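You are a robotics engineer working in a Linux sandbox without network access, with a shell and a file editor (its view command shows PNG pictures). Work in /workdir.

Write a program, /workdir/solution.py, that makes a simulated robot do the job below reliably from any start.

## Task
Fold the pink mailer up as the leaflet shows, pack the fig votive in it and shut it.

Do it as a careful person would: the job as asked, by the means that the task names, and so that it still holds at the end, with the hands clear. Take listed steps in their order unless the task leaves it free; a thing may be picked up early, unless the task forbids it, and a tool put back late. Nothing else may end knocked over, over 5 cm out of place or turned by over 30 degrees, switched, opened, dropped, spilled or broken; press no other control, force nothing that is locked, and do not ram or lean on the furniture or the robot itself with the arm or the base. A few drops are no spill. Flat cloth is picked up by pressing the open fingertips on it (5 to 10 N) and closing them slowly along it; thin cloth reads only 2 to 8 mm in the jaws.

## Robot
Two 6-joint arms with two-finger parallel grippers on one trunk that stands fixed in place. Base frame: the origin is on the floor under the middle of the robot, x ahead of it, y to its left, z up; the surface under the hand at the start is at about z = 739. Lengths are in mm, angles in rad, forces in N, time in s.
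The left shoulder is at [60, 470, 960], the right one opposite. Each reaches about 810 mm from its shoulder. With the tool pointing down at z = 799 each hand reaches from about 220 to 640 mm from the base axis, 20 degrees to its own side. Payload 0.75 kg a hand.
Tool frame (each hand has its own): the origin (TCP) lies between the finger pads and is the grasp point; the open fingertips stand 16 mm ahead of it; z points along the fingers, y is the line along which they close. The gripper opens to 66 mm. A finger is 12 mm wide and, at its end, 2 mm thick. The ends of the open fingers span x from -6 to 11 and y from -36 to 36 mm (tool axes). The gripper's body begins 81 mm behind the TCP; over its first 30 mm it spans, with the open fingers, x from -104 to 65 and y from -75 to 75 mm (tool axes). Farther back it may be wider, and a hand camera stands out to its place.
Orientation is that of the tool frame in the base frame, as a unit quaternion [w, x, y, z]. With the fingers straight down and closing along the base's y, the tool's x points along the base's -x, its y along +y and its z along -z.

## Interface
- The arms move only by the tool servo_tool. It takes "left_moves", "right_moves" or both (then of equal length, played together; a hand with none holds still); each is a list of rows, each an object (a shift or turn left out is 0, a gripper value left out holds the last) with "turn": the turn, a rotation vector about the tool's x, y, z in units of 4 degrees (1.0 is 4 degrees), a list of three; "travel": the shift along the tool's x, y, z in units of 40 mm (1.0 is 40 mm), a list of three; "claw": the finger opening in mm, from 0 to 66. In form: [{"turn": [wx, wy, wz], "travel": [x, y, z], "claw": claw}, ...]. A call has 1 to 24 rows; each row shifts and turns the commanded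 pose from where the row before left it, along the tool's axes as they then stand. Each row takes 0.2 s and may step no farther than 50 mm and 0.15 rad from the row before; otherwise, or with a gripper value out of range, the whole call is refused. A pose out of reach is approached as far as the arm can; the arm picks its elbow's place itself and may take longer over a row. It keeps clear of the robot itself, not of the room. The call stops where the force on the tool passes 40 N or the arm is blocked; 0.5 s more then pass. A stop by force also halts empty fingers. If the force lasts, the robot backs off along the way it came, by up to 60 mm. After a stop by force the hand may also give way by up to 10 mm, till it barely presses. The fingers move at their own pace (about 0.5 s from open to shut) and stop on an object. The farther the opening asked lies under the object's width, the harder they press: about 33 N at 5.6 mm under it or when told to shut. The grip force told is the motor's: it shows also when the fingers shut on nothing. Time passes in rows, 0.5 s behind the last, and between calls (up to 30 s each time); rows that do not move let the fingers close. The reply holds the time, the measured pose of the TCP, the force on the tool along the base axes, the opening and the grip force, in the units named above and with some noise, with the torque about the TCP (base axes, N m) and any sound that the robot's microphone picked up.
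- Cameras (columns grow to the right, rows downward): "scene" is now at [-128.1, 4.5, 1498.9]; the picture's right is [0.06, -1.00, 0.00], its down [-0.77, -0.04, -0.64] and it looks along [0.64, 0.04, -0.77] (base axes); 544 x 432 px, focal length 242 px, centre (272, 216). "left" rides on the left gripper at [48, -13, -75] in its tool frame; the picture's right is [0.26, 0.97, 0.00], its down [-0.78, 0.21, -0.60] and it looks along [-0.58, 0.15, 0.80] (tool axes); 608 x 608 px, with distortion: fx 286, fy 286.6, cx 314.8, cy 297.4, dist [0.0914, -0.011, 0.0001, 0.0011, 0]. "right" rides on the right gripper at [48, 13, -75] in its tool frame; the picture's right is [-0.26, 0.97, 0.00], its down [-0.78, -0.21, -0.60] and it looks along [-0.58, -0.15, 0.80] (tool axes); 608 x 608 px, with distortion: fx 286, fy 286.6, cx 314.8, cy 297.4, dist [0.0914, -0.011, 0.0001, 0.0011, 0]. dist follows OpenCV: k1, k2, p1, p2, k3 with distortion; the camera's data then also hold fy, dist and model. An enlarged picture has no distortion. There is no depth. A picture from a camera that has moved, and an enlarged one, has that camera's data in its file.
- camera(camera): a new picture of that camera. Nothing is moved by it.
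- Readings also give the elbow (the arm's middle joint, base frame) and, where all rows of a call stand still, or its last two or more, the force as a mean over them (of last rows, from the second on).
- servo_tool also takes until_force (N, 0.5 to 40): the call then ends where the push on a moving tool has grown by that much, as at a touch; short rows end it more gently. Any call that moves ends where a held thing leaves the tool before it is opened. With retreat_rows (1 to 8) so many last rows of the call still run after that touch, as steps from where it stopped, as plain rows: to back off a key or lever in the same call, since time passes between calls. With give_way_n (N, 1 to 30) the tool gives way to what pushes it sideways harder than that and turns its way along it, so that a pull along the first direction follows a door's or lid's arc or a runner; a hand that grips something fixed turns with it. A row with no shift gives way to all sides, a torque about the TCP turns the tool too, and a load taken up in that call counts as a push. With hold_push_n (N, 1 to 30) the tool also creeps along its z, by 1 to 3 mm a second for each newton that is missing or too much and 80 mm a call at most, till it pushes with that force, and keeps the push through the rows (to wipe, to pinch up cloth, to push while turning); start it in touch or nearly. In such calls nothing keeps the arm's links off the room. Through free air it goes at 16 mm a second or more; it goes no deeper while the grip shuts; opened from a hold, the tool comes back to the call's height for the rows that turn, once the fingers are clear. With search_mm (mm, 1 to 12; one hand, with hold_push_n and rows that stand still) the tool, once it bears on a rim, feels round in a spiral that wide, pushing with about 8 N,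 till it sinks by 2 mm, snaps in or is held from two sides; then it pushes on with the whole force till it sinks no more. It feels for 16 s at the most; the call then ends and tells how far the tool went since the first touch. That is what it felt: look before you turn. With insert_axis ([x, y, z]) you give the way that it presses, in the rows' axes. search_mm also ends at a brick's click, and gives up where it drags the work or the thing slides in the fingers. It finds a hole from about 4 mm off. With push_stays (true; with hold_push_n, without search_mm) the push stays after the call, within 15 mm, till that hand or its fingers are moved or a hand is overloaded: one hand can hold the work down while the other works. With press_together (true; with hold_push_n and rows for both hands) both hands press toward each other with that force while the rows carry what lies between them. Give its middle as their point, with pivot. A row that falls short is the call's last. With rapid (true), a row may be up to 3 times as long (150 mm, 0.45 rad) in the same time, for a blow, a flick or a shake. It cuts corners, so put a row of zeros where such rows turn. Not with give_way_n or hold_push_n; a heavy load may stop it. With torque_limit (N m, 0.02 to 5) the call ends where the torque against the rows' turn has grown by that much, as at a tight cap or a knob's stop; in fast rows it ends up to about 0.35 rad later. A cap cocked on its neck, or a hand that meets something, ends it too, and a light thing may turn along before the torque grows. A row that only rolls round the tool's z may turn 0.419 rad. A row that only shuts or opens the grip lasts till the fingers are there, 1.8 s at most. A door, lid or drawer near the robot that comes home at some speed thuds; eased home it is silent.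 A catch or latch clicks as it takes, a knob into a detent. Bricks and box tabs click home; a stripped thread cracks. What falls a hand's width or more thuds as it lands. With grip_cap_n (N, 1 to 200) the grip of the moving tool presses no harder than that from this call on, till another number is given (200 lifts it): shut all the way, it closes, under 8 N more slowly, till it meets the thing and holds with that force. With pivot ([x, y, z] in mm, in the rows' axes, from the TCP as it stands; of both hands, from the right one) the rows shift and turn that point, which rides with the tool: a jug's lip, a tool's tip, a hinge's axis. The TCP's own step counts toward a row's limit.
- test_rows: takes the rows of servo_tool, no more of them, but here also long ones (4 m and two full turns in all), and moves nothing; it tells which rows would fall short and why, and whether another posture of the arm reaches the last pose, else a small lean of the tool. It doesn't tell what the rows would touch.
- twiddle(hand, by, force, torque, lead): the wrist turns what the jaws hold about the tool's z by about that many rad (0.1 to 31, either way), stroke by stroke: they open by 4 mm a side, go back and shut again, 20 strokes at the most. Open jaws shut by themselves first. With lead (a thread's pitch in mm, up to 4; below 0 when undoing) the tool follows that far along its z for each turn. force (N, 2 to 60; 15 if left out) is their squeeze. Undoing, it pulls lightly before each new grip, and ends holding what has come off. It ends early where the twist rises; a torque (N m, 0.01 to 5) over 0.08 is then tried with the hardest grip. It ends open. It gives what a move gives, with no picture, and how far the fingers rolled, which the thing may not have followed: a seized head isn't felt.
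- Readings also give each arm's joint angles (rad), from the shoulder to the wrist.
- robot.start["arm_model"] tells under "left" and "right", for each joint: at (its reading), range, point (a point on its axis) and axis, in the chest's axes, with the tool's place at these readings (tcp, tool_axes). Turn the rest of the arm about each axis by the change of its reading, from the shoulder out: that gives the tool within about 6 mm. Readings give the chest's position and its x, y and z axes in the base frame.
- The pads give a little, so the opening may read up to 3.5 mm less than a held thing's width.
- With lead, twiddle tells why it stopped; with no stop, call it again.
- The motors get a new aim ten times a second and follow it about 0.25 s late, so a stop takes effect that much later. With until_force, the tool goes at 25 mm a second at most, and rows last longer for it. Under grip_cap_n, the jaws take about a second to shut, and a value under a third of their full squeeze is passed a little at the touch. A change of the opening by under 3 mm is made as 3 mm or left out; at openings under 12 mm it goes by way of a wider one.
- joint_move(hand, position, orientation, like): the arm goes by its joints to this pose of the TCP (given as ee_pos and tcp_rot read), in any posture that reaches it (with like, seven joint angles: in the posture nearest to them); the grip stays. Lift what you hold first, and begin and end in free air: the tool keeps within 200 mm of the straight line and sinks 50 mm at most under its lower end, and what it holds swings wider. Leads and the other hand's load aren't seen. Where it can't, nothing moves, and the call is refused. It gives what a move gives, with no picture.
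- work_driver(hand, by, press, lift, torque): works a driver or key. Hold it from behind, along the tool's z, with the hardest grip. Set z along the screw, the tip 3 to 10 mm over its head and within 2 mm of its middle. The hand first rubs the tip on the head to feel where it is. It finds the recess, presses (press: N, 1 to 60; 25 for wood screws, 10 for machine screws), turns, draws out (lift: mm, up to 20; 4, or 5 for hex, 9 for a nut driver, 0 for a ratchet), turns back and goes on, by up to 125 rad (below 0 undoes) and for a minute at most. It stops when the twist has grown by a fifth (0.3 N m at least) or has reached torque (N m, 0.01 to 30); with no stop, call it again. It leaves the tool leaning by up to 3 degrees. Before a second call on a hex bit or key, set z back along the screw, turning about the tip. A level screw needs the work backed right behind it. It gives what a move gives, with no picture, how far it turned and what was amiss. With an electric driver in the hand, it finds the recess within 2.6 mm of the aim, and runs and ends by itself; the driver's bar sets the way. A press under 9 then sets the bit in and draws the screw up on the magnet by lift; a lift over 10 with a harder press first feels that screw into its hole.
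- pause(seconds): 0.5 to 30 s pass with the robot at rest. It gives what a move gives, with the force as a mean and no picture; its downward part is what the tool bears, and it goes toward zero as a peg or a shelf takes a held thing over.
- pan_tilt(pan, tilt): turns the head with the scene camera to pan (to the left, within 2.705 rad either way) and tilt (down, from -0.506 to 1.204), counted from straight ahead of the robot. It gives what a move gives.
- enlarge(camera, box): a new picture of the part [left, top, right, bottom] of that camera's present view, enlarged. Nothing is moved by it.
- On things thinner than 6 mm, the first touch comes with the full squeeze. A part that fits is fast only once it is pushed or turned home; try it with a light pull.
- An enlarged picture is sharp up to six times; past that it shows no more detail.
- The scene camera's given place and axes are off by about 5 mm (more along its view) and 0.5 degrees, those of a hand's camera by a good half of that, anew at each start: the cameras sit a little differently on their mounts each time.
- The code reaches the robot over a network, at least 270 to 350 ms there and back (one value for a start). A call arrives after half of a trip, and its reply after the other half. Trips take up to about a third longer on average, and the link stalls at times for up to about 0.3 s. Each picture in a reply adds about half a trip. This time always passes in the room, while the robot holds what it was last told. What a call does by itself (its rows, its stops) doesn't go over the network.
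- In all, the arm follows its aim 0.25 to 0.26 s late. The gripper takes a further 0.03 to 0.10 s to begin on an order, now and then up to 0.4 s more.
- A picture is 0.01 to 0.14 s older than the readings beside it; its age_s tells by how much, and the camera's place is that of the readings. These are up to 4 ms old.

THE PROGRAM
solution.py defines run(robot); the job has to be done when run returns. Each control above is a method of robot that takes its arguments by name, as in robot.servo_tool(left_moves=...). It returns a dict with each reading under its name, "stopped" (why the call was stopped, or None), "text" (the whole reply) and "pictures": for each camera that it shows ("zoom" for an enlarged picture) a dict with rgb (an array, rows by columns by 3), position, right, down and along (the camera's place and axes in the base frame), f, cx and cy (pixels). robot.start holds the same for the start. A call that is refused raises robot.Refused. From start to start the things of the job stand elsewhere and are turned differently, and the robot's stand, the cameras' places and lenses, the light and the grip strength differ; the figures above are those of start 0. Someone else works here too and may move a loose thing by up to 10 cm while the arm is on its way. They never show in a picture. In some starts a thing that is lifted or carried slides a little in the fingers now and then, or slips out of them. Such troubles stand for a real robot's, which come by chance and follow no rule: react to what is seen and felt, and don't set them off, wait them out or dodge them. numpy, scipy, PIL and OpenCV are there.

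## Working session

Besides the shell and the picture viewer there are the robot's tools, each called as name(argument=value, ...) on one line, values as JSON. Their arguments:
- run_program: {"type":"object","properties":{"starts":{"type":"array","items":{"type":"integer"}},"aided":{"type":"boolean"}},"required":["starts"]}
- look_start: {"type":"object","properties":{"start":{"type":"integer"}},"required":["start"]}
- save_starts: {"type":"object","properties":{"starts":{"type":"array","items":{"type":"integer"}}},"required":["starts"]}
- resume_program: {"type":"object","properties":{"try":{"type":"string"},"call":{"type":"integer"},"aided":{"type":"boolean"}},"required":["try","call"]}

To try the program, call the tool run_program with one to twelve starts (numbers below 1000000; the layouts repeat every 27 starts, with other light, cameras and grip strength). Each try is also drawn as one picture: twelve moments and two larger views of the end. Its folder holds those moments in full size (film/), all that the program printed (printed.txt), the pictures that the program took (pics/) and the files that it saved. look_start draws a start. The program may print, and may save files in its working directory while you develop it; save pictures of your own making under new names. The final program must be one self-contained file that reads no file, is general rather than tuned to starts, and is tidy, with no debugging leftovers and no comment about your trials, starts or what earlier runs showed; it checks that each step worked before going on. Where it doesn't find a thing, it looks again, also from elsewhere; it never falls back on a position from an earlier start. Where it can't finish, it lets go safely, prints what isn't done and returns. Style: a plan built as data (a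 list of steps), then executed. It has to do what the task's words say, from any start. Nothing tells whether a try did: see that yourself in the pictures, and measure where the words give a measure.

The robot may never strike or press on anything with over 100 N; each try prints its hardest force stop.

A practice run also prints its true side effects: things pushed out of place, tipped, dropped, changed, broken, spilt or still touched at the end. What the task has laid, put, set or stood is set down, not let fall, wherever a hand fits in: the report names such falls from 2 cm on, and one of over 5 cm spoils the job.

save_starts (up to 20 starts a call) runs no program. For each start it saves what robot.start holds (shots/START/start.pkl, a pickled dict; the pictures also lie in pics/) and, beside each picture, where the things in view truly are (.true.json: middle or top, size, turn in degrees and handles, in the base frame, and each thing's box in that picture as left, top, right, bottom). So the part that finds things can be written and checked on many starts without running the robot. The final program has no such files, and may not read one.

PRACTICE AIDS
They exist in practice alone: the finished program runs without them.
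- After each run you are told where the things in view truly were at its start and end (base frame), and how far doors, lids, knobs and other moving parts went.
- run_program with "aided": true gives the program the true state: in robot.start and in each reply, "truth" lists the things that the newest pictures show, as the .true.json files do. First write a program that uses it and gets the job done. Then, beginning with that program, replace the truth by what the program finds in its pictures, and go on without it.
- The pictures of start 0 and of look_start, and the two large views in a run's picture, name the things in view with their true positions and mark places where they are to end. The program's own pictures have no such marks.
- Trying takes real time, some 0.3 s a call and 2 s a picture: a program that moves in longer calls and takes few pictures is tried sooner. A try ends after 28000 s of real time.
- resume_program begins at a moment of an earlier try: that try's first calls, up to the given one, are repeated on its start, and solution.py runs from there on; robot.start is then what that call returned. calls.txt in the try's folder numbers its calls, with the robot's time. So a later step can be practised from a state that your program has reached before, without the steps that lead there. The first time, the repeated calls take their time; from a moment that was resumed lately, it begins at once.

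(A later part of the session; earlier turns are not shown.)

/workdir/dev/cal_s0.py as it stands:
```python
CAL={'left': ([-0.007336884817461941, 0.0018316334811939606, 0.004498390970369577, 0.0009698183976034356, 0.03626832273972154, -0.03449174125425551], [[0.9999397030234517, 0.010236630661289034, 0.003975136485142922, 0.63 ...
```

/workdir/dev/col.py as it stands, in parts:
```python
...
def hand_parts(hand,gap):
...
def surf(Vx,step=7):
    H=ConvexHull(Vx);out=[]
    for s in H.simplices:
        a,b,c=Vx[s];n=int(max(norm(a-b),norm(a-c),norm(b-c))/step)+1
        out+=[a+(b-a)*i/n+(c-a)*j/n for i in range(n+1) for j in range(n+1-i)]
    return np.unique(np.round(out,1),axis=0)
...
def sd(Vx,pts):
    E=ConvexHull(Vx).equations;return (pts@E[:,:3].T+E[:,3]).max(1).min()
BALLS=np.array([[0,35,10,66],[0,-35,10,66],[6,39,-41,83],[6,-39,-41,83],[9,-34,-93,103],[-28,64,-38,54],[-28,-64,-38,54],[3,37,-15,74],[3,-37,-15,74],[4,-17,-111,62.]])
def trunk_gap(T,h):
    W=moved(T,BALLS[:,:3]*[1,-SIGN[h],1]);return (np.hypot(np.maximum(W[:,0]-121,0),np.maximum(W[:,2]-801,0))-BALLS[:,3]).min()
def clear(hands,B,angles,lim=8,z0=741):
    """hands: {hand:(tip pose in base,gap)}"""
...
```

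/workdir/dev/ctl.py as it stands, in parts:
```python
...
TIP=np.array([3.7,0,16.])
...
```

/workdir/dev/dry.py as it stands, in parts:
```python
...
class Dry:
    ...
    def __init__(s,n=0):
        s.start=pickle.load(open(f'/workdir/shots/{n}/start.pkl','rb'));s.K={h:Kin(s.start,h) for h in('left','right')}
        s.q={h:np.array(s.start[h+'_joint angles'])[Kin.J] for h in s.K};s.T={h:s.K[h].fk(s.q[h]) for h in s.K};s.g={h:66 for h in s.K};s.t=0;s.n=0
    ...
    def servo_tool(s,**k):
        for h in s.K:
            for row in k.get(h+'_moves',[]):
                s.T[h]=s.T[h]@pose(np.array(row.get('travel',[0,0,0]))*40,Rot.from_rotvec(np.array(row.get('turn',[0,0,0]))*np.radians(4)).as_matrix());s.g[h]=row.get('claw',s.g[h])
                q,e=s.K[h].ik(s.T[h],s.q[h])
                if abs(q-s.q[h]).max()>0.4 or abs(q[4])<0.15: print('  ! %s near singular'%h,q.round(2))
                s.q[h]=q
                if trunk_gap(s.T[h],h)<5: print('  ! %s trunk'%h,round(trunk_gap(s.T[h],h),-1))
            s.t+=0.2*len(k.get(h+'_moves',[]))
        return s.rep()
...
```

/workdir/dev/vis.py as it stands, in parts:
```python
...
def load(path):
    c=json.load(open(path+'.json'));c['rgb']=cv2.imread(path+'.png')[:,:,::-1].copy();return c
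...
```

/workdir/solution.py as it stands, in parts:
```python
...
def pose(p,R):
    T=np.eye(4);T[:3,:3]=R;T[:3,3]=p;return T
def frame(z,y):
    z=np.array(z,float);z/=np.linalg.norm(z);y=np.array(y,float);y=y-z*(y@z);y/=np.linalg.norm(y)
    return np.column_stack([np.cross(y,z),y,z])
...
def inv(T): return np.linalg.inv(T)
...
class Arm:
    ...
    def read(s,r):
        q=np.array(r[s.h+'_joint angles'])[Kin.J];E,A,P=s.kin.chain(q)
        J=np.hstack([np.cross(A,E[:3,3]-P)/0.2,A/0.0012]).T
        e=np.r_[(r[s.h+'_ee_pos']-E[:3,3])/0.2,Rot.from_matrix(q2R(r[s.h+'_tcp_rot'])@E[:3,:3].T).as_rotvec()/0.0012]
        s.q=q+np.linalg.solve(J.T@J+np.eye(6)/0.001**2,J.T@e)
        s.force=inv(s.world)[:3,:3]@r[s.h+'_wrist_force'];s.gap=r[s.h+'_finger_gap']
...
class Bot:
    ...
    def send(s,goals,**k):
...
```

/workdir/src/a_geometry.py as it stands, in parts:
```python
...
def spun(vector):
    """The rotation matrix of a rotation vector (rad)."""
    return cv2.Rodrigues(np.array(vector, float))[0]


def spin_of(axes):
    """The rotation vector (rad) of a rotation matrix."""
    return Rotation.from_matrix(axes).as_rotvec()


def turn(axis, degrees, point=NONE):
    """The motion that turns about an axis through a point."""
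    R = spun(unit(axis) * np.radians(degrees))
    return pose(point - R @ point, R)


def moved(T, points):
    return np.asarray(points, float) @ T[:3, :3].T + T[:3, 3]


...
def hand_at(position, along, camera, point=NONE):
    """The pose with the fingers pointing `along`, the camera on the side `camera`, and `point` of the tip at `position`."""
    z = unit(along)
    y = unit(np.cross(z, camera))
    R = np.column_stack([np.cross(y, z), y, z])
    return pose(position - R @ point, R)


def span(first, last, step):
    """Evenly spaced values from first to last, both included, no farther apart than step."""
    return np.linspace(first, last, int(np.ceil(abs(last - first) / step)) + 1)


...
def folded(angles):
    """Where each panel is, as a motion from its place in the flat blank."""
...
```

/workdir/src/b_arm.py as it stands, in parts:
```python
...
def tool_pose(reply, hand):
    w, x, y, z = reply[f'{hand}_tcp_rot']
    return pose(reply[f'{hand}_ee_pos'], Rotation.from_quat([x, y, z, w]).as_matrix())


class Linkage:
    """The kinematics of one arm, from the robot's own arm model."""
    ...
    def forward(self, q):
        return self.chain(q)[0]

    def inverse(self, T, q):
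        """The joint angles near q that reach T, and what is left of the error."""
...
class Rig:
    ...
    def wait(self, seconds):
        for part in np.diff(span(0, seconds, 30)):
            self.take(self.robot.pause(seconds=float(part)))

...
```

```bash
cd /workdir; ls runs/004_start0/pics runs/002_start1/pics; python3 -c "
import pickle,json
s=pickle.load(open('shots/0/start.pkl','rb'));print(s.keys());print(s['text'][:1500])
d=json.load(open('shots/0/pics/000_right.true.json'));print([ (t['name'],t.get('shut_open')) for t in d['things']])"
```

```text
runs/002_start1/pics:
000_left.json
000_left.png
000_right.json
000_right.png
000_scene.json
000_scene.png

runs/004_start0/pics:
000_left.json
000_left.png
000_right.json
000_right.png
000_scene.json
000_scene.png
003_scene.json
003_scene.png
004_zoom.json
004_zoom.png
005_zoom.json
005_zoom.png
007_left.json
007_left.png
008_zoom.json
008_zoom.png
011_left.json
011_left.png
dict_keys(['stopped', 'text', 't', 'left_ee_pos', 'left_tcp_rot', 'left_wrist_force', 'left_torque', 'left_finger_gap', 'left_grasp_force', 'left_joint angles', 'left_elbow', 'right_ee_pos', 'right_tcp_rot', 'right_wrist_force', 'right_torque', 'right_finger_gap', 'right_grasp_force', 'right_joint angles', 'right_elbow', 'chest position', 'chest axes', 'head pan, tilt', 'pictures', 'arm_model'])
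t: 0.0
left_ee_pos: [376.4, 181.9, 1008.0]
left_tcp_rot: [-0.004, 0.0, 1.0, 0.004]
left_wrist_force: [-0.2, -0.2, -0.1]
left_torque: [0.0, 0.0, -0.01]
left_finger_gap: 66.0
left_grasp_force: 0.1
left_joint angles: [0.738, 0.25, 0.0, 1.417, 0.002, 1.487, 0.737]
left_elbow: [157.0, 381.0, 1236.0]
right_ee_pos: [333.0, -120.1, 1026.4]
right_tcp_rot: [-0.003, -0.001, 1.0, -0.006]
right_wrist_force: [-0.5, -0.2, -0.7]
right_torque: [-0.04, 0.05, -0.02]
right_finger_gap: 66.0
right_grasp_force: 0.1
right_joint angles: [0.909, 0.304, 0.0, 1.276, -0.002, 1.576, 0.906]
right_elbow: [150.0, -353.9, 1229.0]
chest position: [0.2, 0.2, 960.0]
chest axes: [[1.0, 0.0002, 0.0], [-0.0002, 1.0, 0.0], [0.0, 0.0, 1.0]]
head pan, tilt: [0.058, 0.878]
[('pink mailer', None), ('fig votive', None), ('pink mailer inside', None), ('pink mailer left back ear', [90.0, 0.0]), ('pink mailer left lid wing', [90.0, 0.0]), ('pink mailer left outer wall', [90.0, 0.0]), ('pink mailer left wall top', [90.0, 0.0]), ('pink mailer back wall', [90.0, 0.0]), ('pink mailer left inner wall', [90.0, 0.0]), ('grey silicone mat', None), ('pink mailer lid', [90.0, 0.0]), ('pink mailer right front ear', [90.0, 0.0]), ('pink mailer front wall', [90.0, 0.0]), ('pink mailer left front ear', [90.0, 0.0]), ('pink mailer tuck flap', [90.0, 0.0]), ('pink mailer right outer wall', [90.0, 0.0])]
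```

View /workdir/runs/032_start0/film/11_346s.png

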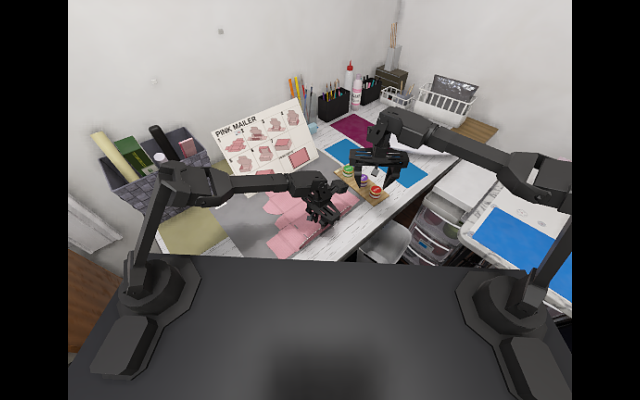

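View /workdir/runs/004_start0/pics/004_zoom.png

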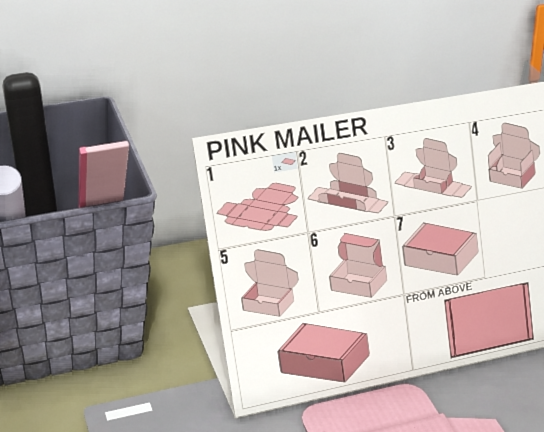

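View /workdir/runs/004_start0/pics/005_zoom.png

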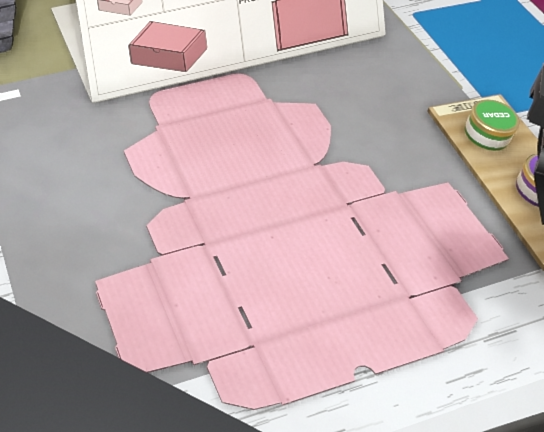

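```bash
cd /workdir; cat > src/d_job.py <<'EOF'
# ---------------------------------------------------------------- the job

PARKED = hand_at([340, -290, 1000], [0.1, 0.1, -1], [-0.5, -0.8, 0])


class Hand:
    """One hand, told in a frame of the work and as if for its right side."""

    def __init__(self, rig, name, frame, side=None):
        self.rig, self.name, self.arm = rig, name, rig.arms[name]
        self.side = SIGN[side or name]
        self.frame = frame @ np.diag([self.side, 1, 1, 1])
        self.mirror = np.diag([1, self.side, 1, 1])

    def placed(self, aims):
        R = self.frame[:3, :3]
        return [Aim(self.frame @ aim.pose @ self.mirror, aim.claw, R @ aim.force, self.mirror[:3, :3] @ aim.point,
                    self.side * R @ aim.couple) for aim in aims]

    def tip(self):
        return inv(self.frame) @ self.arm.tip() @ self.mirror

    def aimed(self):
        return inv(self.frame) @ self.arm.aim.pose @ self.mirror

    def move(self, *aims, **pace):
        self.rig.move({self.name: self.placed(aims)}, **pace)

    def glide(self, *aims, **pace):
        self.rig.glide(self.name, self.placed(aims), **pace)

    def bear(self, *aims, **pace):
        self.rig.bear(self.name, self.placed(aims), **pace)

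    def swing(self, aim, *then):
        self.rig.swing(self.name, *self.placed([aim]), self.placed(then))

    def jaws(self, claw, rows=3, **options):
        self.rig.send({self.name: [self.arm.order(self.arm.aim._replace(claw=claw))] * rows}, **options)

    def reach(self, T, claw, back=80, then=(), within=1.5):
        """Brings the hand to a pose, the last `back` mm along its fingers."""
        self.swing(Aim(backed(T, back), claw), Aim(T), *map(Aim, then))
        self.glide(Aim(backed(T, min(back, 25))))
        self.glide(Aim(T), step=12, within=within)

    def leave(self, back=80):
        self.glide(Aim(backed(self.aimed(), back)))


def backed(T, distance):
    return T @ pose(-distance * Z)


def together(*ways, **pace):
    """Moves two hands at once; each way is a hand and its aims."""
    ways[0][0].rig.move({hand.name: hand.placed(aims) for hand, aims in ways}, **pace)


def crease_moment(degrees, length=170):
    """The moment (N m) that a fresh crease of this length bears when bent so far."""
    elastic = min(abs(degrees), 0.42 * abs(degrees) + 5.8)
    return np.sign(degrees) * 0.6 * np.radians(elastic) * length / 170


class Job:
    """What is known of the work: the mailer's frame and the angles of its creases."""

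    def __init__(self, robot):
        self.rig = Rig(robot)
        self.box, self.angles = None, dict.fromkeys(PANELS, 0.0)

    def hand(self, name, side=None):
        return Hand(self.rig, name, self.box, side)

    def place(self, panel, **changed):
        return folded({**self.angles, **{name.replace('_', ' '): angle for name, angle in changed.items()}})[panel]

    def park(self, name):
        T = PARKED if name == 'right' else np.diag([1, -1, 1, 1]) @ PARKED @ np.diag([1, -1, 1, 1])
        self.rig.swing(name, Aim(T))

    def look(self, *panels):
        pass
EOF
cat > src/e_steps.py <<'EOF'
# ---------------------------------------------------------------- front and back wall

FRONT_CREASE, BACK_CREASE, LID_CREASE = (PANELS[name].point for name in ('front wall', 'back wall', 'lid'))


def free_u(job):
    """Where along the front wall the left hand works, so as to stay clear of the trunk."""
    return 40 if moved(job.box, [-40, -WALL_V, 0])[0] > 300 else -40


def lift_front_wall(job):
    """One fingertip pins the floor at the crease while the other hooks the wall's edge and the hand rolls inward."""
    hand, u = job.hand('left'), free_u(job)

    def span_of(tilt, gap, height=3.5):
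        pivot = np.array([u, 3 - WALL_V, height])
        return turn(-U, tilt, pivot) @ hand_at(pivot, -Z, U, [0, -gap / 2, 0])

    def pinning(tilt, gap, claw, height=3.5):
        return Aim(span_of(tilt, gap, height), claw, -17 * Z, -gap / 2 * V)

    def stroke(gap):
        hand.move(*[pinning(tilt, gap, 0) for tilt in span(0, 50, 5)], bend=3)
        hand.move(pinning(35, gap, 0), rest=0)
        hand.move(pinning(35, 66, 66), step=3)
        hand.move(*[pinning(tilt, 66, 66) for tilt in span(30, 0, 5)])

    hand.reach(span_of(-2, 66, 10), 66, then=[span_of(50, 57)], within=1)
    hand.move(Aim(span_of(-2, 66, 4.5)), pinning(-2, 66, 66, 4.5), step=3)
    hand.jaws(0, rows=4, grip_cap_n=10)
    hand.move(*[pinning(tilt, 60, 0, 4) for tilt in (-1.6, -1.2, -0.5)], rest=0)
    stroke(57)
    hand.move(pinning(0, 50, 0), step=3, rest=3)
    stroke(50)
    for gap in (44, 36, 28, 20, 12, 4):
        hand.move(pinning(2, gap, gap - 3 if gap > 5 else 0), step=2, grip_cap_n=20 if gap > 30 else 200)
    hand.move(Aim(span_of(2, 4, 5), 0))
    hand.move(Aim(span_of(2, 34, 8), 34), step=4)
    job.angles['front wall'] = 50
    hand.leave()
    job.look('front wall')


def on_front_wall(u, height, angle=90, lean=0, camera=U):
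    """The pose that pinches the front wall from above, leaning by `lean` to the right."""
    point = FRONT_CREASE + [u, 0, height]
    return turn(-U, angle - 90, FRONT_CREASE) @ turn(V, lean, point) @ hand_at(point, -Z, camera)


def set_front_wall(job, bend=143, seconds=50):
    """Holds the wall over-bent until it stays upright."""
    hand, u = job.hand('left'), free_u(job)
    start = job.angles['front wall']

    def bent(angle):
        return Aim(on_front_wall(u, 16, angle), 0, -6 * Z, NONE, -U * crease_moment(angle) * min(1, (angle - start) / 40))

    hand.reach(on_front_wall(u, 16, max(start, 55)), 30, then=[bent(bend).pose])
    hand.jaws(0, grip_cap_n=200)
    hand.move(*[bent(angle) for angle in span(max(start, 55), bend, 8)], bend=4)
    job.rig.wait(seconds)
    hand.move(*[Aim(on_front_wall(u, 16, angle)) for angle in span(bend - 10, 90, 10)], bend=5)
    hand.jaws(30)
    job.angles['front wall'] = 88
    hand.leave()
    job.look('front wall')


def raise_back_wall(job, bend=140, lid_back=45, seconds=50):
    """The right hand tips the blank up by its front wall, so that the left can take the lid and carry it forward."""
    holder, hand = job.hand('right', 'left'), job.hand('left')
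    u, v, pitch = 62, 175, 28
    upright = job.angles['front wall']
    in_jaws = hand_at([u, v, CARD / 2], [-cos(8), 0, -sin(8)], -V)

    def holding(tipped):
        return on_front_wall(u, 14, upright - tipped, lean=-15)

    def carrying(wall, lid, floor=0):
        floor_place = turn(U, floor, FRONT_CREASE)
        T = floor_place @ job.place('lid', back_wall=wall, lid=lid) @ in_jaws
        hinge = moved(floor_place @ job.place('back wall', back_wall=wall), LID_CREASE)
        along, across = np.array([[0, cos(wall + floor), sin(wall + floor)], [0, -sin(wall + floor), cos(wall + floor)]])
        sideways = (crease_moment(wall) - crease_moment(lid)) / 0.059
        force = sideways * across - np.interp(wall, [0, 20, 90, 140], [0, 11, 8, 0]) * along
        return Aim(T, 0, force, moved(inv(T), hinge), crease_moment(lid) * U)

    way = [(0, 0, pitch), (15, 12, 20), (30, 10, 10), (45, 5, 0), (60, 0, 0), (75, 0, 0), (90, 0, 0)]
    way += [(wall, -lid_back * (wall - 90) / (bend - 90), 0) for wall in span(100, bend, 10)]
    aims = [carrying(*angles) for angles in way]
    hand.swing(Aim(backed(aims[0].pose, 110), 60), *aims)
    holder.reach(holding(0), 30, then=[holding(pitch + 6)])
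    holder.jaws(0, grip_cap_n=200)
    holder.move(*[Aim(holding(tipped)) for tipped in span(0, pitch + 6, 6)], bend=3)
    say(job, 'pitched', snap=1)
    hand.glide(Aim(aims[0].pose), within=3)
    hand.jaws(0, grip_cap_n=200)
    say(job, 'taken', snap=1)
    for aim, (wall, lid, floor) in zip(aims[1:], way[1:]):
        together((hand, [aim]), (holder, [Aim(holding(floor), 0, -0.6 * aim.force[1] * V - 3 * Z)]), step=8, bend=4)
        say(job, f'wall {wall:.0f} lid {lid:.0f}')
    say(job, 'bent', snap=1)
    job.rig.wait(seconds)
    say(job, 'held')
    rest = [Aim(job.place('lid', back_wall=wall, lid=lid) @ in_jaws) for wall, lid in [(115, -0.8 * lid_back), (90, -0.55 * lid_back)]]
    together((hand, rest), (holder, [Aim(holding(0))] * 2), step=8, bend=4)
    hand.jaws(50)
    say(job, 'free', snap=1)
    job.angles.update({'back wall': 88, 'lid': -0.55 * lid_back})
    hand.leave(90)
    job.look('back wall', 'lid')


PLAN = [
    ('lift the front wall', lift_front_wall),
    ('set the front wall', set_front_wall),
    ('raise the back wall', raise_back_wall),
]
EOF
cat > dev/harness.py <<'EOF'


# ================================================================ development harness
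import pickle, io, base64, zlib, traceback, sys


class Rec:
    def __init__(s, robot):
        s.r = robot; s.log = []; s.last = dict(robot.start); s.Refused = robot.Refused; s.start = robot.start; s.n = 0
        s.log.append(('start', {}, s.slim(robot.start)))
    def slim(s, r):
        d = dict(r)
        d['pictures'] = {k: {**{a: b for a, b in p.items() if a != 'rgb'}, 'png': cv2.imencode('.png', p['rgb'][:, :, ::-1])[1]} for k, p in r.get('pictures', {}).items()}
        return d
    def __getattr__(s, n):
        def f(**k):
            r = getattr(s.r, n)(**k); s.n += 1; s.log.append((n, k, s.slim(r))); s.last.update(r)
            if r['stopped']: print('   [%d stop: %s]' % (s.n, r['stopped'][:90]))
            for m in re.findall(r'[^.\n]*\b(?:click|thud|crack|sound|heard)[^.\n]*', r['text']): print('   [%d %s]' % (s.n, m.strip()[:80]))
            return r
        return f


def freeze(job):
    class P(pickle.Pickler):
        def persistent_id(s, o):
            if isinstance(o, Rec): return 'robot'
            if isinstance(o, type) and globals().get(o.__name__) is o and o.__module__ == Job.__module__: return o.__name__
    b = io.BytesIO(); P(b, 4).dump(job); return b.getvalue()


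def thaw(data, rec):
    class Q(pickle.Unpickler):
        def persistent_load(s, n): return rec if n == 'robot' else globals()[n]
    return Q(io.BytesIO(data)).load()


SHORT = {'left': 'L', 'right': 'R', 'front': 'f', 'back': 'b', 'outer': 'o', 'inner': 'i', 'wall': '', 'ear': 'e', 'top': 't', 'lid': 'lid', 'wing': 'w', 'tuck': 'tuck', 'flap': ''}


def true_state(truth):
    T = {t['name']: t for t in truth or []}
    if 'pink mailer' not in T: return None, {}
    ang = {n[12:]: t['now'] for n, t in T.items() if n.startswith('pink mailer ') and 'now' in t}
    m = T['pink mailer']; B = pose([m['centre'][0], m['centre'][1], 741.], spun(Z * np.radians(m['yaw'])))
    return B, ang


def say(job, msg, snap=0, show=None):
    r = job.rig.robot
    if DRY: return
    if snap:
        c = r.start['pictures']['scene'] if not hasattr(job, 'scene0') else job.scene0
        d = moved(job.box, [0, 20, 50]) - c['position']; z = d @ c['along']
        u, v = c['cx'] + c['f'] * (d @ c['right']) / z, c['cy'] + c['f'] * (d @ c['down']) / z; w = 210 * c['f'] / z
        r.enlarge(camera='scene', box=[int(u - w), int(v - w * .8), int(u + w), int(v + w * .8)])
    B, ang = true_state(r.last.get('truth')); s = ''
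    if B is not None:
        m = [t for t in r.last['truth'] if t['name'] == 'pink mailer'][0]; d = inv(job.box) @ B
        s = 'box %d,%d,%d %d/%d ' % (*d[:2, 3].round(), m['centre'][2] - 742, round(np.degrees(spin_of(d[:3, :3])[2])), m['tilt'])
    old = getattr(r, 'told', {}); 
    for n in PANELS:
        if n in ang and (abs(ang[n] - old.get(n, 0)) > 1.2 or (show == 'all' and abs(ang[n]) > 1)):
            s += ''.join(SHORT[w] for w in n.split()) + '=%.0f ' % ang[n]; old[n] = ang[n]
    r.told = old
    for h, a in job.rig.arms.items():
        T = inv(job.box) @ a.tip()
        if T[2, 3] < 200 and show != 'all':
            R = job.box[:3, :3].T; e = R @ (a.tip() - a.aim.pose)[:3, 3]; w = np.degrees(R @ spin_of(a.tip()[:3, :3] @ a.aim.pose[:3, :3].T))
            f = lambda x: ','.join('%d' % round(c) for c in x)
            s += '|%s %s e%s r%s F%s g%.0f ' % (h[0], f(T[:3, 3]), f(e), f(w), f(R @ a.force), a.gap)
    print(msg, s)


def true_look(job, *panels, **kw):
    if DRY: return
    r = job.rig.robot
    say(job, 'look', snap=1, show='all')
    B, ang = true_state(r.last.get('truth'))
    if B is not None: job.box = B
    job.angles.update(ang)


def dev_run(robot):
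    rec = Rec(robot); states = {}
    try:
        if STATE:
            rec.n, data = pickle.loads(zlib.decompress(base64.b64decode(STATE))); job = thaw(data, rec)
        else:
            job = Job(rec)
            job.scene0 = {k: np.array(v) if isinstance(v, list) else v for k, v in robot.start['pictures']['scene'].items() if k != 'rgb'}
            if TRUTH:
                job.box = true_state(robot.start['truth'])[0]
                for h, a in job.rig.arms.items():
                    if not DRY: a.offsets, a.stand = np.array(CAL[h][0]), np.array(CAL[h][1]); a.aim = Aim(a.tip(), a.gap)
                    job.park(h)
        robot.job = job
        for i, (name, action, *args) in list(enumerate(PLAN))[FIRST:LAST + 1]:
            states[i] = (rec.n, freeze(job)); robot.step = name
            if not DRY: print('== %d %s (call %d, t=%.0f)' % (i, name, rec.n, rec.last['t']))
            action(job, *args)
            states[i + 1] = (rec.n, freeze(job))
    except Failed as e: print('FAILED', e, [f'{f.name}:{f.lineno}' for f in traceback.extract_tb(sys.exc_info()[2])][1:-1])
    except Exception: traceback.print_exc(file=sys.stdout)
    finally:
        if not DRY: pickle.dump(rec.log, open('log.pkl', 'wb')); pickle.dump(states, open('states.pkl', 'wb'))


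run = dev_run
DRY = False
if TRUTH: Job.look = true_look
EOF
cat > dev/build.py <<'EOF'
# build.py first last [try]  -> solution.py with the harness; with a try: resumes from its saved state
import sys,glob,pickle,zlib,base64,py_compile,os
def source(extra=''):
    return '\n\n'.join(open(f).read() for f in sorted(glob.glob('/workdir/src/*.py')))+extra
def build(first=0,last=99,tr=None,truth=True,extra=''):
    state=None
    if tr:
        d=glob.glob('/workdir/runs/%s_*'%tr)[0];st=pickle.load(open(d+'/states.pkl','rb'))
        k=int(os.environ.get('AT',first));state=base64.b64encode(zlib.compress(pickle.dumps(st[k]))).decode();print('resume',os.path.basename(d),'call',st[k][0])
    return source()+'\n'+open('/workdir/dev/cal_s0.py').read()+'\nFIRST,LAST,TRUTH=%d,%d,%r\nSTATE=%r\n'%(first,last,truth,state)+open('/workdir/dev/harness.py').read()+extra
if __name__=='__main__':
    a=sys.argv[1:];x=os.environ.get('X')
    open('/workdir/solution.py','w').write(build(int(a[0]),int(a[1]),a[2] if a[2:] else None,os.environ.get('TRUTH','1')=='1','\n'+open('/workdir/dev/'+x).read() if x else ''))
    py_compile.compile('/workdir/solution.py',doraise=True)
EOF
cat > dev/dry2.py <<'EOF'
# kinematic dry run with clearance checks: dry2.py first last starts...
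import sys,pickle,os,json
from build import build
a=sys.argv[1:];x=os.environ.get('X')
exec(build(0,int(a[1]),None,True,'\n'+open('/workdir/dev/'+x).read() if x else ''));DRY=True
exec(open('/workdir/dev/col.py').read())
W0=None
class Dry:
    class Refused(Exception): pass
    def __init__(s,n):
        s.start=pickle.load(open(f'/workdir/shots/{n}/start.pkl','rb'));s.K={h:Linkage(s.start,h) for h in SIGN}
        s.start['truth']=[t for c in('scene','left','right') for t in json.load(open(f'/workdir/shots/{n}/pics/000_{c}.true.json'))['things']]
        s.W=true_state(s.start['truth'])[0]
        s.q={h:np.array(s.start[h+'_joint angles'])[JOINTS] for h in s.K};s.T={h:tool_pose(s.start,h) for h in s.K};s.g={h:66 for h in s.K};s.t=0;s.n=0;s.step='';s.bad={};s.job=None;s.k=0
    def rep(s):
        r={'stopped':None,'text':'','pictures':{},'t':s.t};s.n+=1
        for h in s.K:
            T=s.K[h].forward(s.q[h]);x,y,z,w=Rotation.from_matrix(T[:3,:3]).as_quat()
            r.update({h+'_ee_pos':T[:3,3].tolist(),h+'_tcp_rot':[w,x,y,z],h+'_joint angles':np.insert(s.q[h],2,0).tolist(),h+'_wrist_force':[0,0,0],h+'_finger_gap':max(s.g[h],2),h+'_grasp_force':0})
        return r
    def note(s,k,d):
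        b=s.bad.setdefault(s.step,{});b[k]=min(b.get(k,1e9),d)
    def servo_tool(s,**k):
        n=max(len(k.get(h+'_moves',[])) for h in s.K)
        for i in range(n):
            for h in s.K:
                if h+'_moves' not in k: continue
                row=k[h+'_moves'][i];s.T[h]=s.T[h]@pose(np.array(row['travel'])*40,spun(np.array(row['turn'])*np.radians(4)));s.g[h]=row['claw']
                q,e=s.K[h].inverse(s.T[h],s.q[h])
                if abs(q-s.q[h]).max()>0.4: s.note(h[0]+' jump',-abs(q-s.q[h]).max()*100)
                if abs(q[4])<0.2: s.note(h[0]+' singular',abs(q[4])*100)
                if e>2: s.note(h[0]+' unreachable',-e)
                m=np.minimum(q-s.K[h].range[:,0],s.K[h].range[:,1]-q)
                if m.min()<.08: s.note(h[0]+' limit%d'%m.argmin(),m.min()*100)
                s.q[h]=q
                g=trunk_gap(s.T[h],h)
                if g<8: s.note(h[0]+' cmd trunk',g)
            s.t+=.2
        return s.rep()
    def pause(s,seconds): s.t+=seconds;return s.rep()
    def __getattr__(s,n): return lambda **k:s.rep()
def scenery(W):
    pts=[(u,283+z*.35,z) for u in range(-200,121,15) for z in range(0,215,15)]
    out={'leaflet':np.array(pts,float),'votives':np.array([(u,v,z) for u in range(250,341,15) for v in range(-100,171,15) for z in (9,44)],float)}
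    return {k:moved(W,v) for k,v in out.items()}
_order=Arm.order
def order(arm,aim,q=None):
    out=_order(arm,aim,q);d=D;job=d.job;d.k+=1
    if job is not None and d.step and names.index(d.step)>=int(a[0]) and d.k%2==0:
        H={h:(b.tip(b.wanted),max(b.aim.claw,3)) for h,b in job.rig.arms.items()}
        key=np.r_[H['left'][0][:3].ravel(),H['right'][0][:3].ravel()]
        if abs(key-getattr(order,'key',0)).max()>.03:
            order.key=key
            for k,v in clear(H,job.box,job.angles):
                if 'fing' not in k or k[0]=='L' or os.environ.get('FING'): d.note(k,v)
            for n,p in scenery(d.W).items():
                for k,v in hand_parts(arm.hand,H[arm.hand][1]).items():
                    g=sd(moved(H[arm.hand][0],v),p)
                    if g<12: d.note('%s %s/%s'%(arm.hand[0],k,n),g)
    return out
Arm.order=order
_init=Arm.__init__
def init(s,*k): _init(s,*k);s.lag[:]=0;s.lag_doubt[:]=0
Arm.__init__=init;Arm.learn=lambda s,b:None
names=[p[0] for p in PLAN]
for n in a[2:] or [0,1,2,5,7,8]:
    D=Dry(int(n));dev_run(D);print('start',n,D.W[:2,3],D.n,'calls',round(D.t),'s')
    for st,b in D.bad.items():
        if st and names.index(st)>=int(a[0]): print('   ',st+':','; '.join('%s %d'%kv for kv in b.items()))
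EOF
cd dev; time python3 dry2.py 0 2
```

```text
start 0 [392.  53.] 64 calls 197 s
    set the front wall: l rail/back wall 4
    raise the back wall: l singular 2; r singular 8; Lfing-1/Rrail 7; l cmd trunk -27; Lfing-1/Rcam 4; Lfing+1/Rrail 7
FAILED the right hand cannot reach its work ['raise_back_wall:570', 'reach:435', 'swing:428', 'swing:372']
start 1 [392. 124.] 39 calls 119 s
    raise the back wall: l singular 0
FAILED the left hand cannot reach its work ['raise_back_wall:588', 'leave:440', 'glide:422', 'glide:360', 'move:353', 'order:48']
start 2 [322. 124.] 65 calls 199 s
    set the front wall: l rail/back wall 4
    raise the back wall: l cam/table -22; l cam/back wall 2; l cam/lid 1; l cam/left lid wing -12; l cam/left back ear 6; l rail/table -2; l singular 2; l limit4 4; r limit1 7; r trunk -8; r cmd trunk -8; r singular 17; l cmd trunk -73; l trunk -41; Lfing-1/Rrail 7; Lfing-1/Rcam 4; Lfing+1/Rrail 7
FAILED the left hand cannot reach its work ['raise_back_wall:588', 'leave:440', 'glide:422', 'glide:360', 'move:353', 'order:48']
start 5 [357.  88.] 65 calls 199 s
    set the front wall: l limit1 0; l rail/back wall 4
    raise the back wall: l cam/lid 3; l cam/table -1; l cam/back wall 2; l cam/left lid wing -2; l cam/left back ear 2; l singular 1; r singular 9; l cmd trunk -51; Lfing-1/Rrail 7; l trunk -9; Lfing-1/Rcam 4; Lfing+1/Rrail 7
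FAILED the left hand cannot reach its work ['raise_back_wall:569', 'swing:428', 'swing:372']
start 7 [357. 159.] 38 calls 109 s
    set the front wall: l rail/back wall 4
FAILED the right hand cannot reach its work ['raise_back_wall:570', 'reach:435', 'swing:428', 'swing:372']
start 8 [428.  88.] 40 calls 119 s
    raise the back wall: l singular 2
real	0m42.176s
user	0m41.304s
sys	0m0.634s
```

```bash
cd /workdir; cat dev/body.py | cut -c1-260; echo ----; cat dev/t3.py | cut -c1-260; echo ----; python3 - <<'EOF'
import pickle,glob,re,collections
C=collections.Counter()
for f in sorted(glob.glob('runs/*/log.pkl')):
    for n,k,r in pickle.load(open(f,'rb')):
        t=r.get('text') or ''
        for line in t.split('\n'):
            if re.match(r'^(t|left_|right_|chest|head)',line): continue
            C[(n,re.sub(r'-?[\d.]+','#',line)[:230])]+=1
for k,v in C.most_common(40): print(v,k)
EOF
```

```text
import pickle,re,numpy as np,collections
from armlib import *
from scipy.optimize import least_squares
np.set_printoptions(suppress=True,linewidth=200)
D=pickle.load(open('../runs/023_start0/body.pkl','rb'))
print(collections.Counter(re.sub(r'[\d.]+ (mm|rad)','',t)[10:130] for h,A,t in D).most_common(6))
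S=[(h,A,120+float(m.group(1))) for h,A,t in D for m in [re.search(r"short: row 2 \(row 2: the arm would meet the robot's body; short by ([\d.]+)",t)] if m]
X=np.array([s[2] for s in S]);R=np.array([s[1][:3,:3] for s in S]);z=np.array([s[1][2,3] for s in S]);y=np.array([s[1][1,3] for s in S]);print(len(S),X.min(),X.max(),np.unique(X)[:12])
im=np.full((500,1500,3),255,np.uint8)
az=np.degrees(np.arctan2(R[:,0,1],R[:,0,0]))
r=X-R[:,0,2]*110
for k,(v,lo,hi) in enumerate([(R[:,0,2],-.4,.4),(az,-180,180),(z,750,850)]):
    for a,b,s in zip(v,X if k==0 else r,S): cv2.circle(im,(int(k*500+10+(a-lo)/(hi-lo)*470),int(480-(b-130)*3)),3,(255,0,0) if s[0]=='left' else (0,0,255),-1)
for b in range(140,290,20): cv2.putText(im,str(b),(0,int(480-(b-130)*3)),0,.4,(0,0,0));cv2.line(im,(25,480-(b-130)*3),(1500,480-(b-130)*3),(200,200,200))
cv2.imwrite('../pics/a.png',im)
sg=np.array([1 if s[0]=='left' else -1 for s in S])
def pts(x):
    P=[[0,35,10,x[2]],[0,-35,10,x[2]],[x[3],x[4],x[5],x[6]],[x[3],-x[4],x[5],x[6]],[x[7],x[8],x[9],x[10]],[x[11],x[12],x[13],x[14]],[x[11],-x[12],x[13],x[14]],[0,0,-130,x[15]],[0,0,-200,x[15]]]
    P=np.array(P,float);P=np.vstack([P,(P[:2]+P[2:4])/2,(P[4:5]+P[7:8])/2]);return P
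def lim(x):
    P=pts(x);Q=np.tile(P[None,:,:3],(len(S),1,1));Q[:,:,1]*=sg[:,None]
    W=np.einsum('nij,nkj->nki',R,Q);dz=np.maximum(W[...,2]+z[:,None]-x[1],0);r=P[:,3]
    L=x[0]+np.sqrt(np.maximum(r*r-dz*dz,1e-6))-W[...,0]-3*np.maximum(dz-r,0)
    return L.max(1),L.argmax(1)
best=None;rng=np.random.default_rng(0)
for t in range(30):
    x0=np.array([160,850,10,0,60,-88,20,50,-13,-85,25,-80,10,-100,25,45.])+rng.normal(0,1,16)*np.r_[8,25,np.ones(14)*6]
    r=least_squares(lambda x:np.r_[lim(x)[0]-X,(x-x0)*.02],x0,loss='cauchy',f_scale=2)
    if best is None or r.cost<best.cost: best=r
print(best.x.round(),np.percentile(abs(lim(best.x)[0]-X),[50,75,90,97]),np.bincount(lim(best.x)[1]))
----
import json,glob,numpy as np
from base import *
for n in [0,1,2,5,7,8]:
    T={}
    for f in glob.glob('../shots/%d/pics/*.true.json'%n):
        d=json.load(open(f));d=d if isinstance(d,list) else d.get('things',d)
        for t in d: T[t['name']]=t
    c=np.array(T['pink mailer']['centre']);R=rot([0,0,1],-45)
    print(n,c[:2],[(k,((np.array(t.get('centre',t.get('top')))-c)@R).round().astype(int).tolist(),t.get('size'),t.get('yaw')) for k,t in T.items() if 'mailer' not in k])
----
404 ('servo_tool', '')
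364 ('servo_tool', "right joints allow a turn about the tool's z of: [#, #]")
228 ('servo_tool', "left joints allow a turn about the tool's z of: [#, #]")
130 ('test_rows', "right hand would fall short: row # (row #: the arm would meet the robot's body; short by # mm and # rad; no clear posture reaches the last pose from here)")
129 ('test_rows', "left hand would fall short: row # (row #: the arm would meet the robot's body; short by # mm and # rad; no clear posture reaches the last pose from here)")
110 ('camera', '')
33 ('joint_move', '')
27 ('pause', '')
26 ('enlarge', '')
25 ('servo_tool', 'stops so far: #, the hardest at # N')
13 ('start', '')
3 ('servo_tool', 'stopped in row # (right hand): the force on the tool passed its limit at # N (the readings are from after the stop); the commanded pose is now the measured one')
3 ('enlarge', '# times; it has an f, cx and cy of its own')
3 ('pause', 'stops so far: #, the hardest at # N')
3 ('servo_tool', 'stopped in row # (left hand): the held thing left the tool; the commanded pose is now the measured one')
1 ('servo_tool', "right hand out of reach, approached as far as the arm can: row # (row #: the arm would meet the robot's body; short by # mm and # rad)")
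1 ('test_rows', "left hand would fall short: row # (row #: the arm would meet the robot's body; short by # mm and # rad; another posture of the arm reaches the last pose)")
1 ('servo_tool', 'stopped in row # (right hand): the force on the tool passed its limit at # N (the readings are from after the stop) (hand on the other arm); the commanded pose is now the measured one')
1 ('servo_tool', 'stopped in row # (left hand): the force on the tool passed its limit at # N (the readings are from after the stop); the commanded pose is now the measured one')
```

```bash
cd /workdir/dev; cat > x1.py <<'EOF'
def probe(job):
    r=job.rig.robot;rng=np.random.default_rng(1);out=[]
    job.rig.swing('left',Aim(hand_at([380,-10,900],-Z,[0,1,0]),4))
    job.rig.swing('right',Aim(hand_at([380,-300,900],-Z,[-1,0,0]),4))
    L,C=job.rig.arms['left'].command,job.rig.arms['right'].command
    def row(A,B):
        s=inv(A)@B;return {'travel':(s[:3,3]/40).tolist(),'turn':(np.degrees(spin_of(s[:3,:3]))/4).tolist(),'claw':4}
    for i in range(90):
        t=rng.uniform(0,1);az=rng.uniform(-40,40)
        along=[sin(80*t)*sin(az),sin(80*t)*cos(az),-cos(80*t)]
        A=hand_at(L[:3,3]+[rng.uniform(-60,60),-260,rng.uniform(-20,110)],along,[-1,0,0])@turn(Z,rng.uniform(-120,120))
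        B=pose([0,300,0])@A
        t=r.test_rows(right_moves=[row(C,A),row(A,B)])['text'];out.append((L,A,t))
    pickle.dump(out,open('hh.pkl','wb'))
    import collections
    for k,v in collections.Counter(re.sub(r'[\d.]+ (mm|rad)','',o[2])[:170] for o in out).most_common(6): print(v,k)
PLAN=[('probe',probe)]
EOF
X=x1.py python3 build.py 0 0
```

```text
(no output)
```

run_program(starts=[0], aided=true)

```text
start 0: the program ran to its end; ended at 52 s after 96 calls; force stops 0; side effects: none; picture: runs/033_start0/film.png
truly, at the start (base frame, mm): pink mailer middle [392.0, 53.0, 742.0], turned -45.0 degrees; fig votive middle [608.0, -151.0, 768.0], turned 139.0 degrees; pink mailer inside top [395.0, 56.0, 744.0], turned -45.0 degrees; pink mailer left back ear middle [375.0, 191.0, 743.0], turned to -0.0 degrees (shut 90.0, open 0.0); pink mailer left lid wing middle [444.0, 244.0, 743.0], turned to 0.0 degrees (shut 90.0, open 0.0); pink mailer left outer wall middle [309.0, 137.0, 742.0], turned to -0.0 degrees (shut 90.0, open 0.0); pink mailer left wall top middle [286.0, 160.0, 742.0], turned to -0.0 degrees (shut 90.0, open 0.0); pink mailer back wall middle [453.0, 114.0, 743.0], turned to 0.2 degrees (shut 90.0, open 0.0); pink mailer left inner wall middle [263.0, 183.0, 742.0], turned to -0.0 degrees (shut 90.0, open 0.0); grey silicone mat middle [482.0, 125.0, 741.0], turned -135.0 degrees; pink mailer lid middle [513.0, 174.0, 743.0], turned to 0.1 degrees (shut 90.0, open 0.0); pink mailer right front ear middle [410.0, -84.0, 742.0], turned to 0.0 degrees (shut 90.0, open 0.0); pink mailer front wall middle [332.0, -7.0, 742.0], turned to 0.0 degrees (shut 90.0, open 0.0); pink mailer left front ear middle [255.0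, 71.0, 742.0], turned to 0.0 degrees (shut 90.0, open 0.0); pink mailer tuck flap middle [570.0, 231.0, 744.0], turned to -0.0 degrees (shut 90.0, open 0.0); pink mailer right outer wall middle [476.0, -30.0, 742.0], turned to -0.0 degrees (shut 90.0, open 0.0)
truly, at the end (base frame, mm): pink mailer middle [392.0, 53.0, 742.0], turned -45.0 degrees; fig votive middle [608.0, -151.0, 768.0], turned 139.0 degrees; pink mailer inside top [395.0, 56.0, 744.0], turned -45.0 degrees; pink mailer front wall middle [332.0, -7.0, 742.0], turned to 0.0 degrees (shut 90.0, open 0.0); pink mailer right front ear middle [410.0, -84.0, 742.0], turned to 0.0 degrees (shut 90.0, open 0.0); pink mailer right outer wall middle [476.0, -30.0, 742.0], turned to -0.0 degrees (shut 90.0, open 0.0); pink mailer right wall top middle [499.0, -54.0, 742.0], turned to -0.0 degrees (shut 90.0, open 0.0); pink mailer back wall middle [453.0, 114.0, 743.0], turned to 0.2 degrees (shut 90.0, open 0.0); pink mailer left front ear middle [255.0, 71.0, 742.0], turned to 0.0 degrees (shut 90.0, open 0.0); rose votive middle [538.0, -203.0, 767.0], turned 126.0 degrees; pink mailer right inner wall middle [522.0, -76.0, 742.0], turned to -0.0 degrees (shut 90.0, open 0.0); pink mailer right back ear middle [530.0, 35.0, 743.0], turned to -0.0 degrees (shut 90.0, open 0.0); pink mailer left outer wall middle [309.0, 137.0, 742.0], turned to -0.0 degrees (shut 90.0, open 0.0); grey silicone mat middle [482.0, 125.0, 741.0], turned -135.0 degrees; pink mailer left wall top middle [286.0, 160.0, 742.0], turned to -0.0 degrees (shut 90.0, open 0.0); pink mailer left back ear middle [375.0, 191.0, 743.0], turned to -0.0 degrees (shut 90.0, open 0.0)
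truly, parts that move: pink mailer left back ear turns from 90 (shut) to 0 (open) degrees: -0 at the start, -0 to -0 on the way, -0 at the end; pink mailer left lid wing turns from 90 (shut) to 0 (open) degrees: 0 at the start, 0 to 0 on the way, 0 at the end; pink mailer left outer wall turns from 90 (shut) to 0 (open) degrees: -0 at the start, -0 to -0 on the way, -0 at the end; pink mailer left wall top turns from 90 (shut) to 0 (open) degrees: -0 at the start, -0 to -0 on the way, -0 at the end; pink mailer back wall turns from 90 (shut) to 0 (open) degrees: 0.2 at the start, 0.2 to 0.2 on the way, 0.2 at the end; pink mailer left inner wall turns from 90 (shut) to 0 (open) degrees: -0 at the start, -0 to -0 on the way, -0 at the end; pink mailer lid turns from 90 (shut) to 0 (open) degrees: 0.1 at the start, 0.1 to 0.1 on the way, 0.1 at the end; pink mailer right front ear turns from 90 (shut) to 0 (open) degrees: 0 at the start, 0 to 0 on the way, 0 at the end
== 0 probe (call 3, t=11)
47 right hand would fall short: row 2 (row 2: the arm would meet the other arm; short by  and ; no clear posture reaches the last pose from here)
31 right hand would fall short: row 2 (row 2: the arm would meet the other arm; short by  and ; no clear posture reaches the last pose from here; it does with the tool turne
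9 every row is in reach
2 right hand would fall short: row 2 (row 2: the arm would meet the other arm; short by  and ; another posture of the arm reaches the last pose)
1 right hand would fall short: row 2 (row 2: joint 4 at its end (1 is at the shoulder); short by  and ; another posture of the arm reaches the last pose)
```

```bash
cd /workdir/dev; cat > an10.py <<'EOF'
from build import source
import pickle
exec(source());exec(open('col.py').read())
from scipy.spatial.distance import cdist
D=pickle.load(open('../runs/033_start0/hh.pkl','rb'))
rows=[]
for L,A,t in D:
    m=re.search(r'other arm; short by ([\d.]+)',t)
    B=pose([0,300-float(m[1]),0])@A if m else pose([0,300,0])@A
    if not m and 'every' not in t: continue
    HL={k:surf(moved(L@TIP,v),6) for k,v in hand_parts('left',4).items()};HR={k:surf(moved(B@TIP,v),6) for k,v in hand_parts('right',4).items()}
    d=min((cdist(a,b).min(),k,j) for k,a in HL.items() for j,b in HR.items())
    bl=moved(L,BALLS[:,:3]);br=moved(B,BALLS[:,:3]*[1,-1,1]);g=(cdist(bl,br)-BALLS[:,3][:,None]-BALLS[:,3]).min()
    rows.append((round(d[0]),d[1][:4],d[2][:4],round(g),bool(m)))
rows.sort();print(' '.join('%d:%s/%s%s'%(r[0],r[1],r[2],'' if r[4] else '(free)') for r in rows));print(np.percentile([r[3] for r in rows if r[4]],[0,10,50,90,100]))
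EOF
python3 an10.py
```

```text
0:body/cam 0:body/cam 0:body/cam 0:body/dumm 0:body/fing 0:body/fing 0:body/fing 0:body/rail 0:dumm/body 0:dumm/body 0:dumm/body 0:dumm/cam 0:dumm/cam 0:dumm/cam 0:dumm/dumm 0:dumm/dumm 0:dumm/dumm 0:dumm/dumm 0:dumm/dumm 0:dumm/dumm 0:dumm/dumm 0:dumm/fing 0:dumm/fing 0:dumm/fing 0:dumm/fing 0:dumm/fing 0:dumm/fing 0:dumm/fing 0:dumm/fing 0:dumm/fing 0:dumm/fing 0:dumm/fing 0:dumm/fing 0:dumm/fing 0:dumm/fing 0:dumm/fing 0:dumm/fing 0:dumm/fing 0:dumm/fing 0:dumm/fing 0:dumm/fing 0:dumm/fing 0:dumm/fing 0:dumm/fing 0:dumm/fing 0:dumm/fing 0:dumm/rail 0:dumm/rail 0:dumm/rail 0:dumm/rail 0:dumm/rail 0:dumm/rail 0:dumm/rail 0:dumm/rail 0:dumm/rail 0:dumm/rail 0:fing/fing(free) 0:fing/fing 0:fing/fing(free) 0:fing/fing 0:fing/fing 0:fing/fing 0:fing/fing 0:fing/fing(free) 0:fing/rail 0:rail/body(free) 0:rail/fing 0:rail/fing 0:rail/fing 0:rail/fing(free) 0:rail/fing(free) 0:rail/fing 0:rail/fing 0:rail/fing(free) 0:rail/fing 0:rail/rail 0:rail/rail 0:rail/rail(free) 1:body/rail 1:body/rail 1:dumm/body 1:dumm/fing 1:dumm/fing 1:dumm/fing 1:dumm/fing 1:fing/fing(free) 1:rail/dumm 1:rail/fing 1:rail/fing
[-164.  -143.  -118.   -83.8  -52. ]
```

```bash
cd /workdir/dev; cat > an10.py <<'EOF'
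from build import source
import pickle
exec(source())
from scipy.spatial.distance import cdist
D=pickle.load(open('../runs/033_start0/hh.pkl','rb'))
for a,b in [(0,200),(60,200),(100,200),(130,200),(160,200),(200,200)]:
    S=np.outer(np.linspace(-a,-b,20),Z);rows=[];free=[]
    for L,A,t in D:
        m=re.search(r'other arm; short by ([\d.]+)',t)
        if m: rows.append(cdist(moved(L,S),moved(pose([0,300-float(m[1]),0])@A,S)).min())
        elif 'every' in t: free.append(min(cdist(moved(L,S),moved(pose([0,y,0])@A,S)).min() for y in range(0,301,10)))
    print(a,b,np.percentile(rows,[0,10,50,90,100]).round(),np.round(sorted(free)))
EOF
python3 an10.py
```

```text
0 200 [  5.  25.  56. 109. 130.] [ 2.  5.  5. 20. 33. 33. 34. 42. 53.]
60 200 [ 43.  60.  81. 117. 137.] [23. 40. 51. 54. 59. 60. 74. 75. 76.]
100 200 [ 73.  88. 103. 126. 146.] [ 61.  62.  77.  80.  81. 104. 104. 117. 122.]
130 200 [ 83. 101. 123. 137. 156.] [ 67.  90. 103. 103. 116. 128. 140. 152. 159.]
160 200 [ 95. 117. 140. 156. 172.] [ 74. 120. 129. 132. 151. 154. 176. 188. 196.]
200 200 [107. 141. 163. 188. 208.] [ 86. 160. 163. 172. 193. 199. 225. 236. 246.]
```

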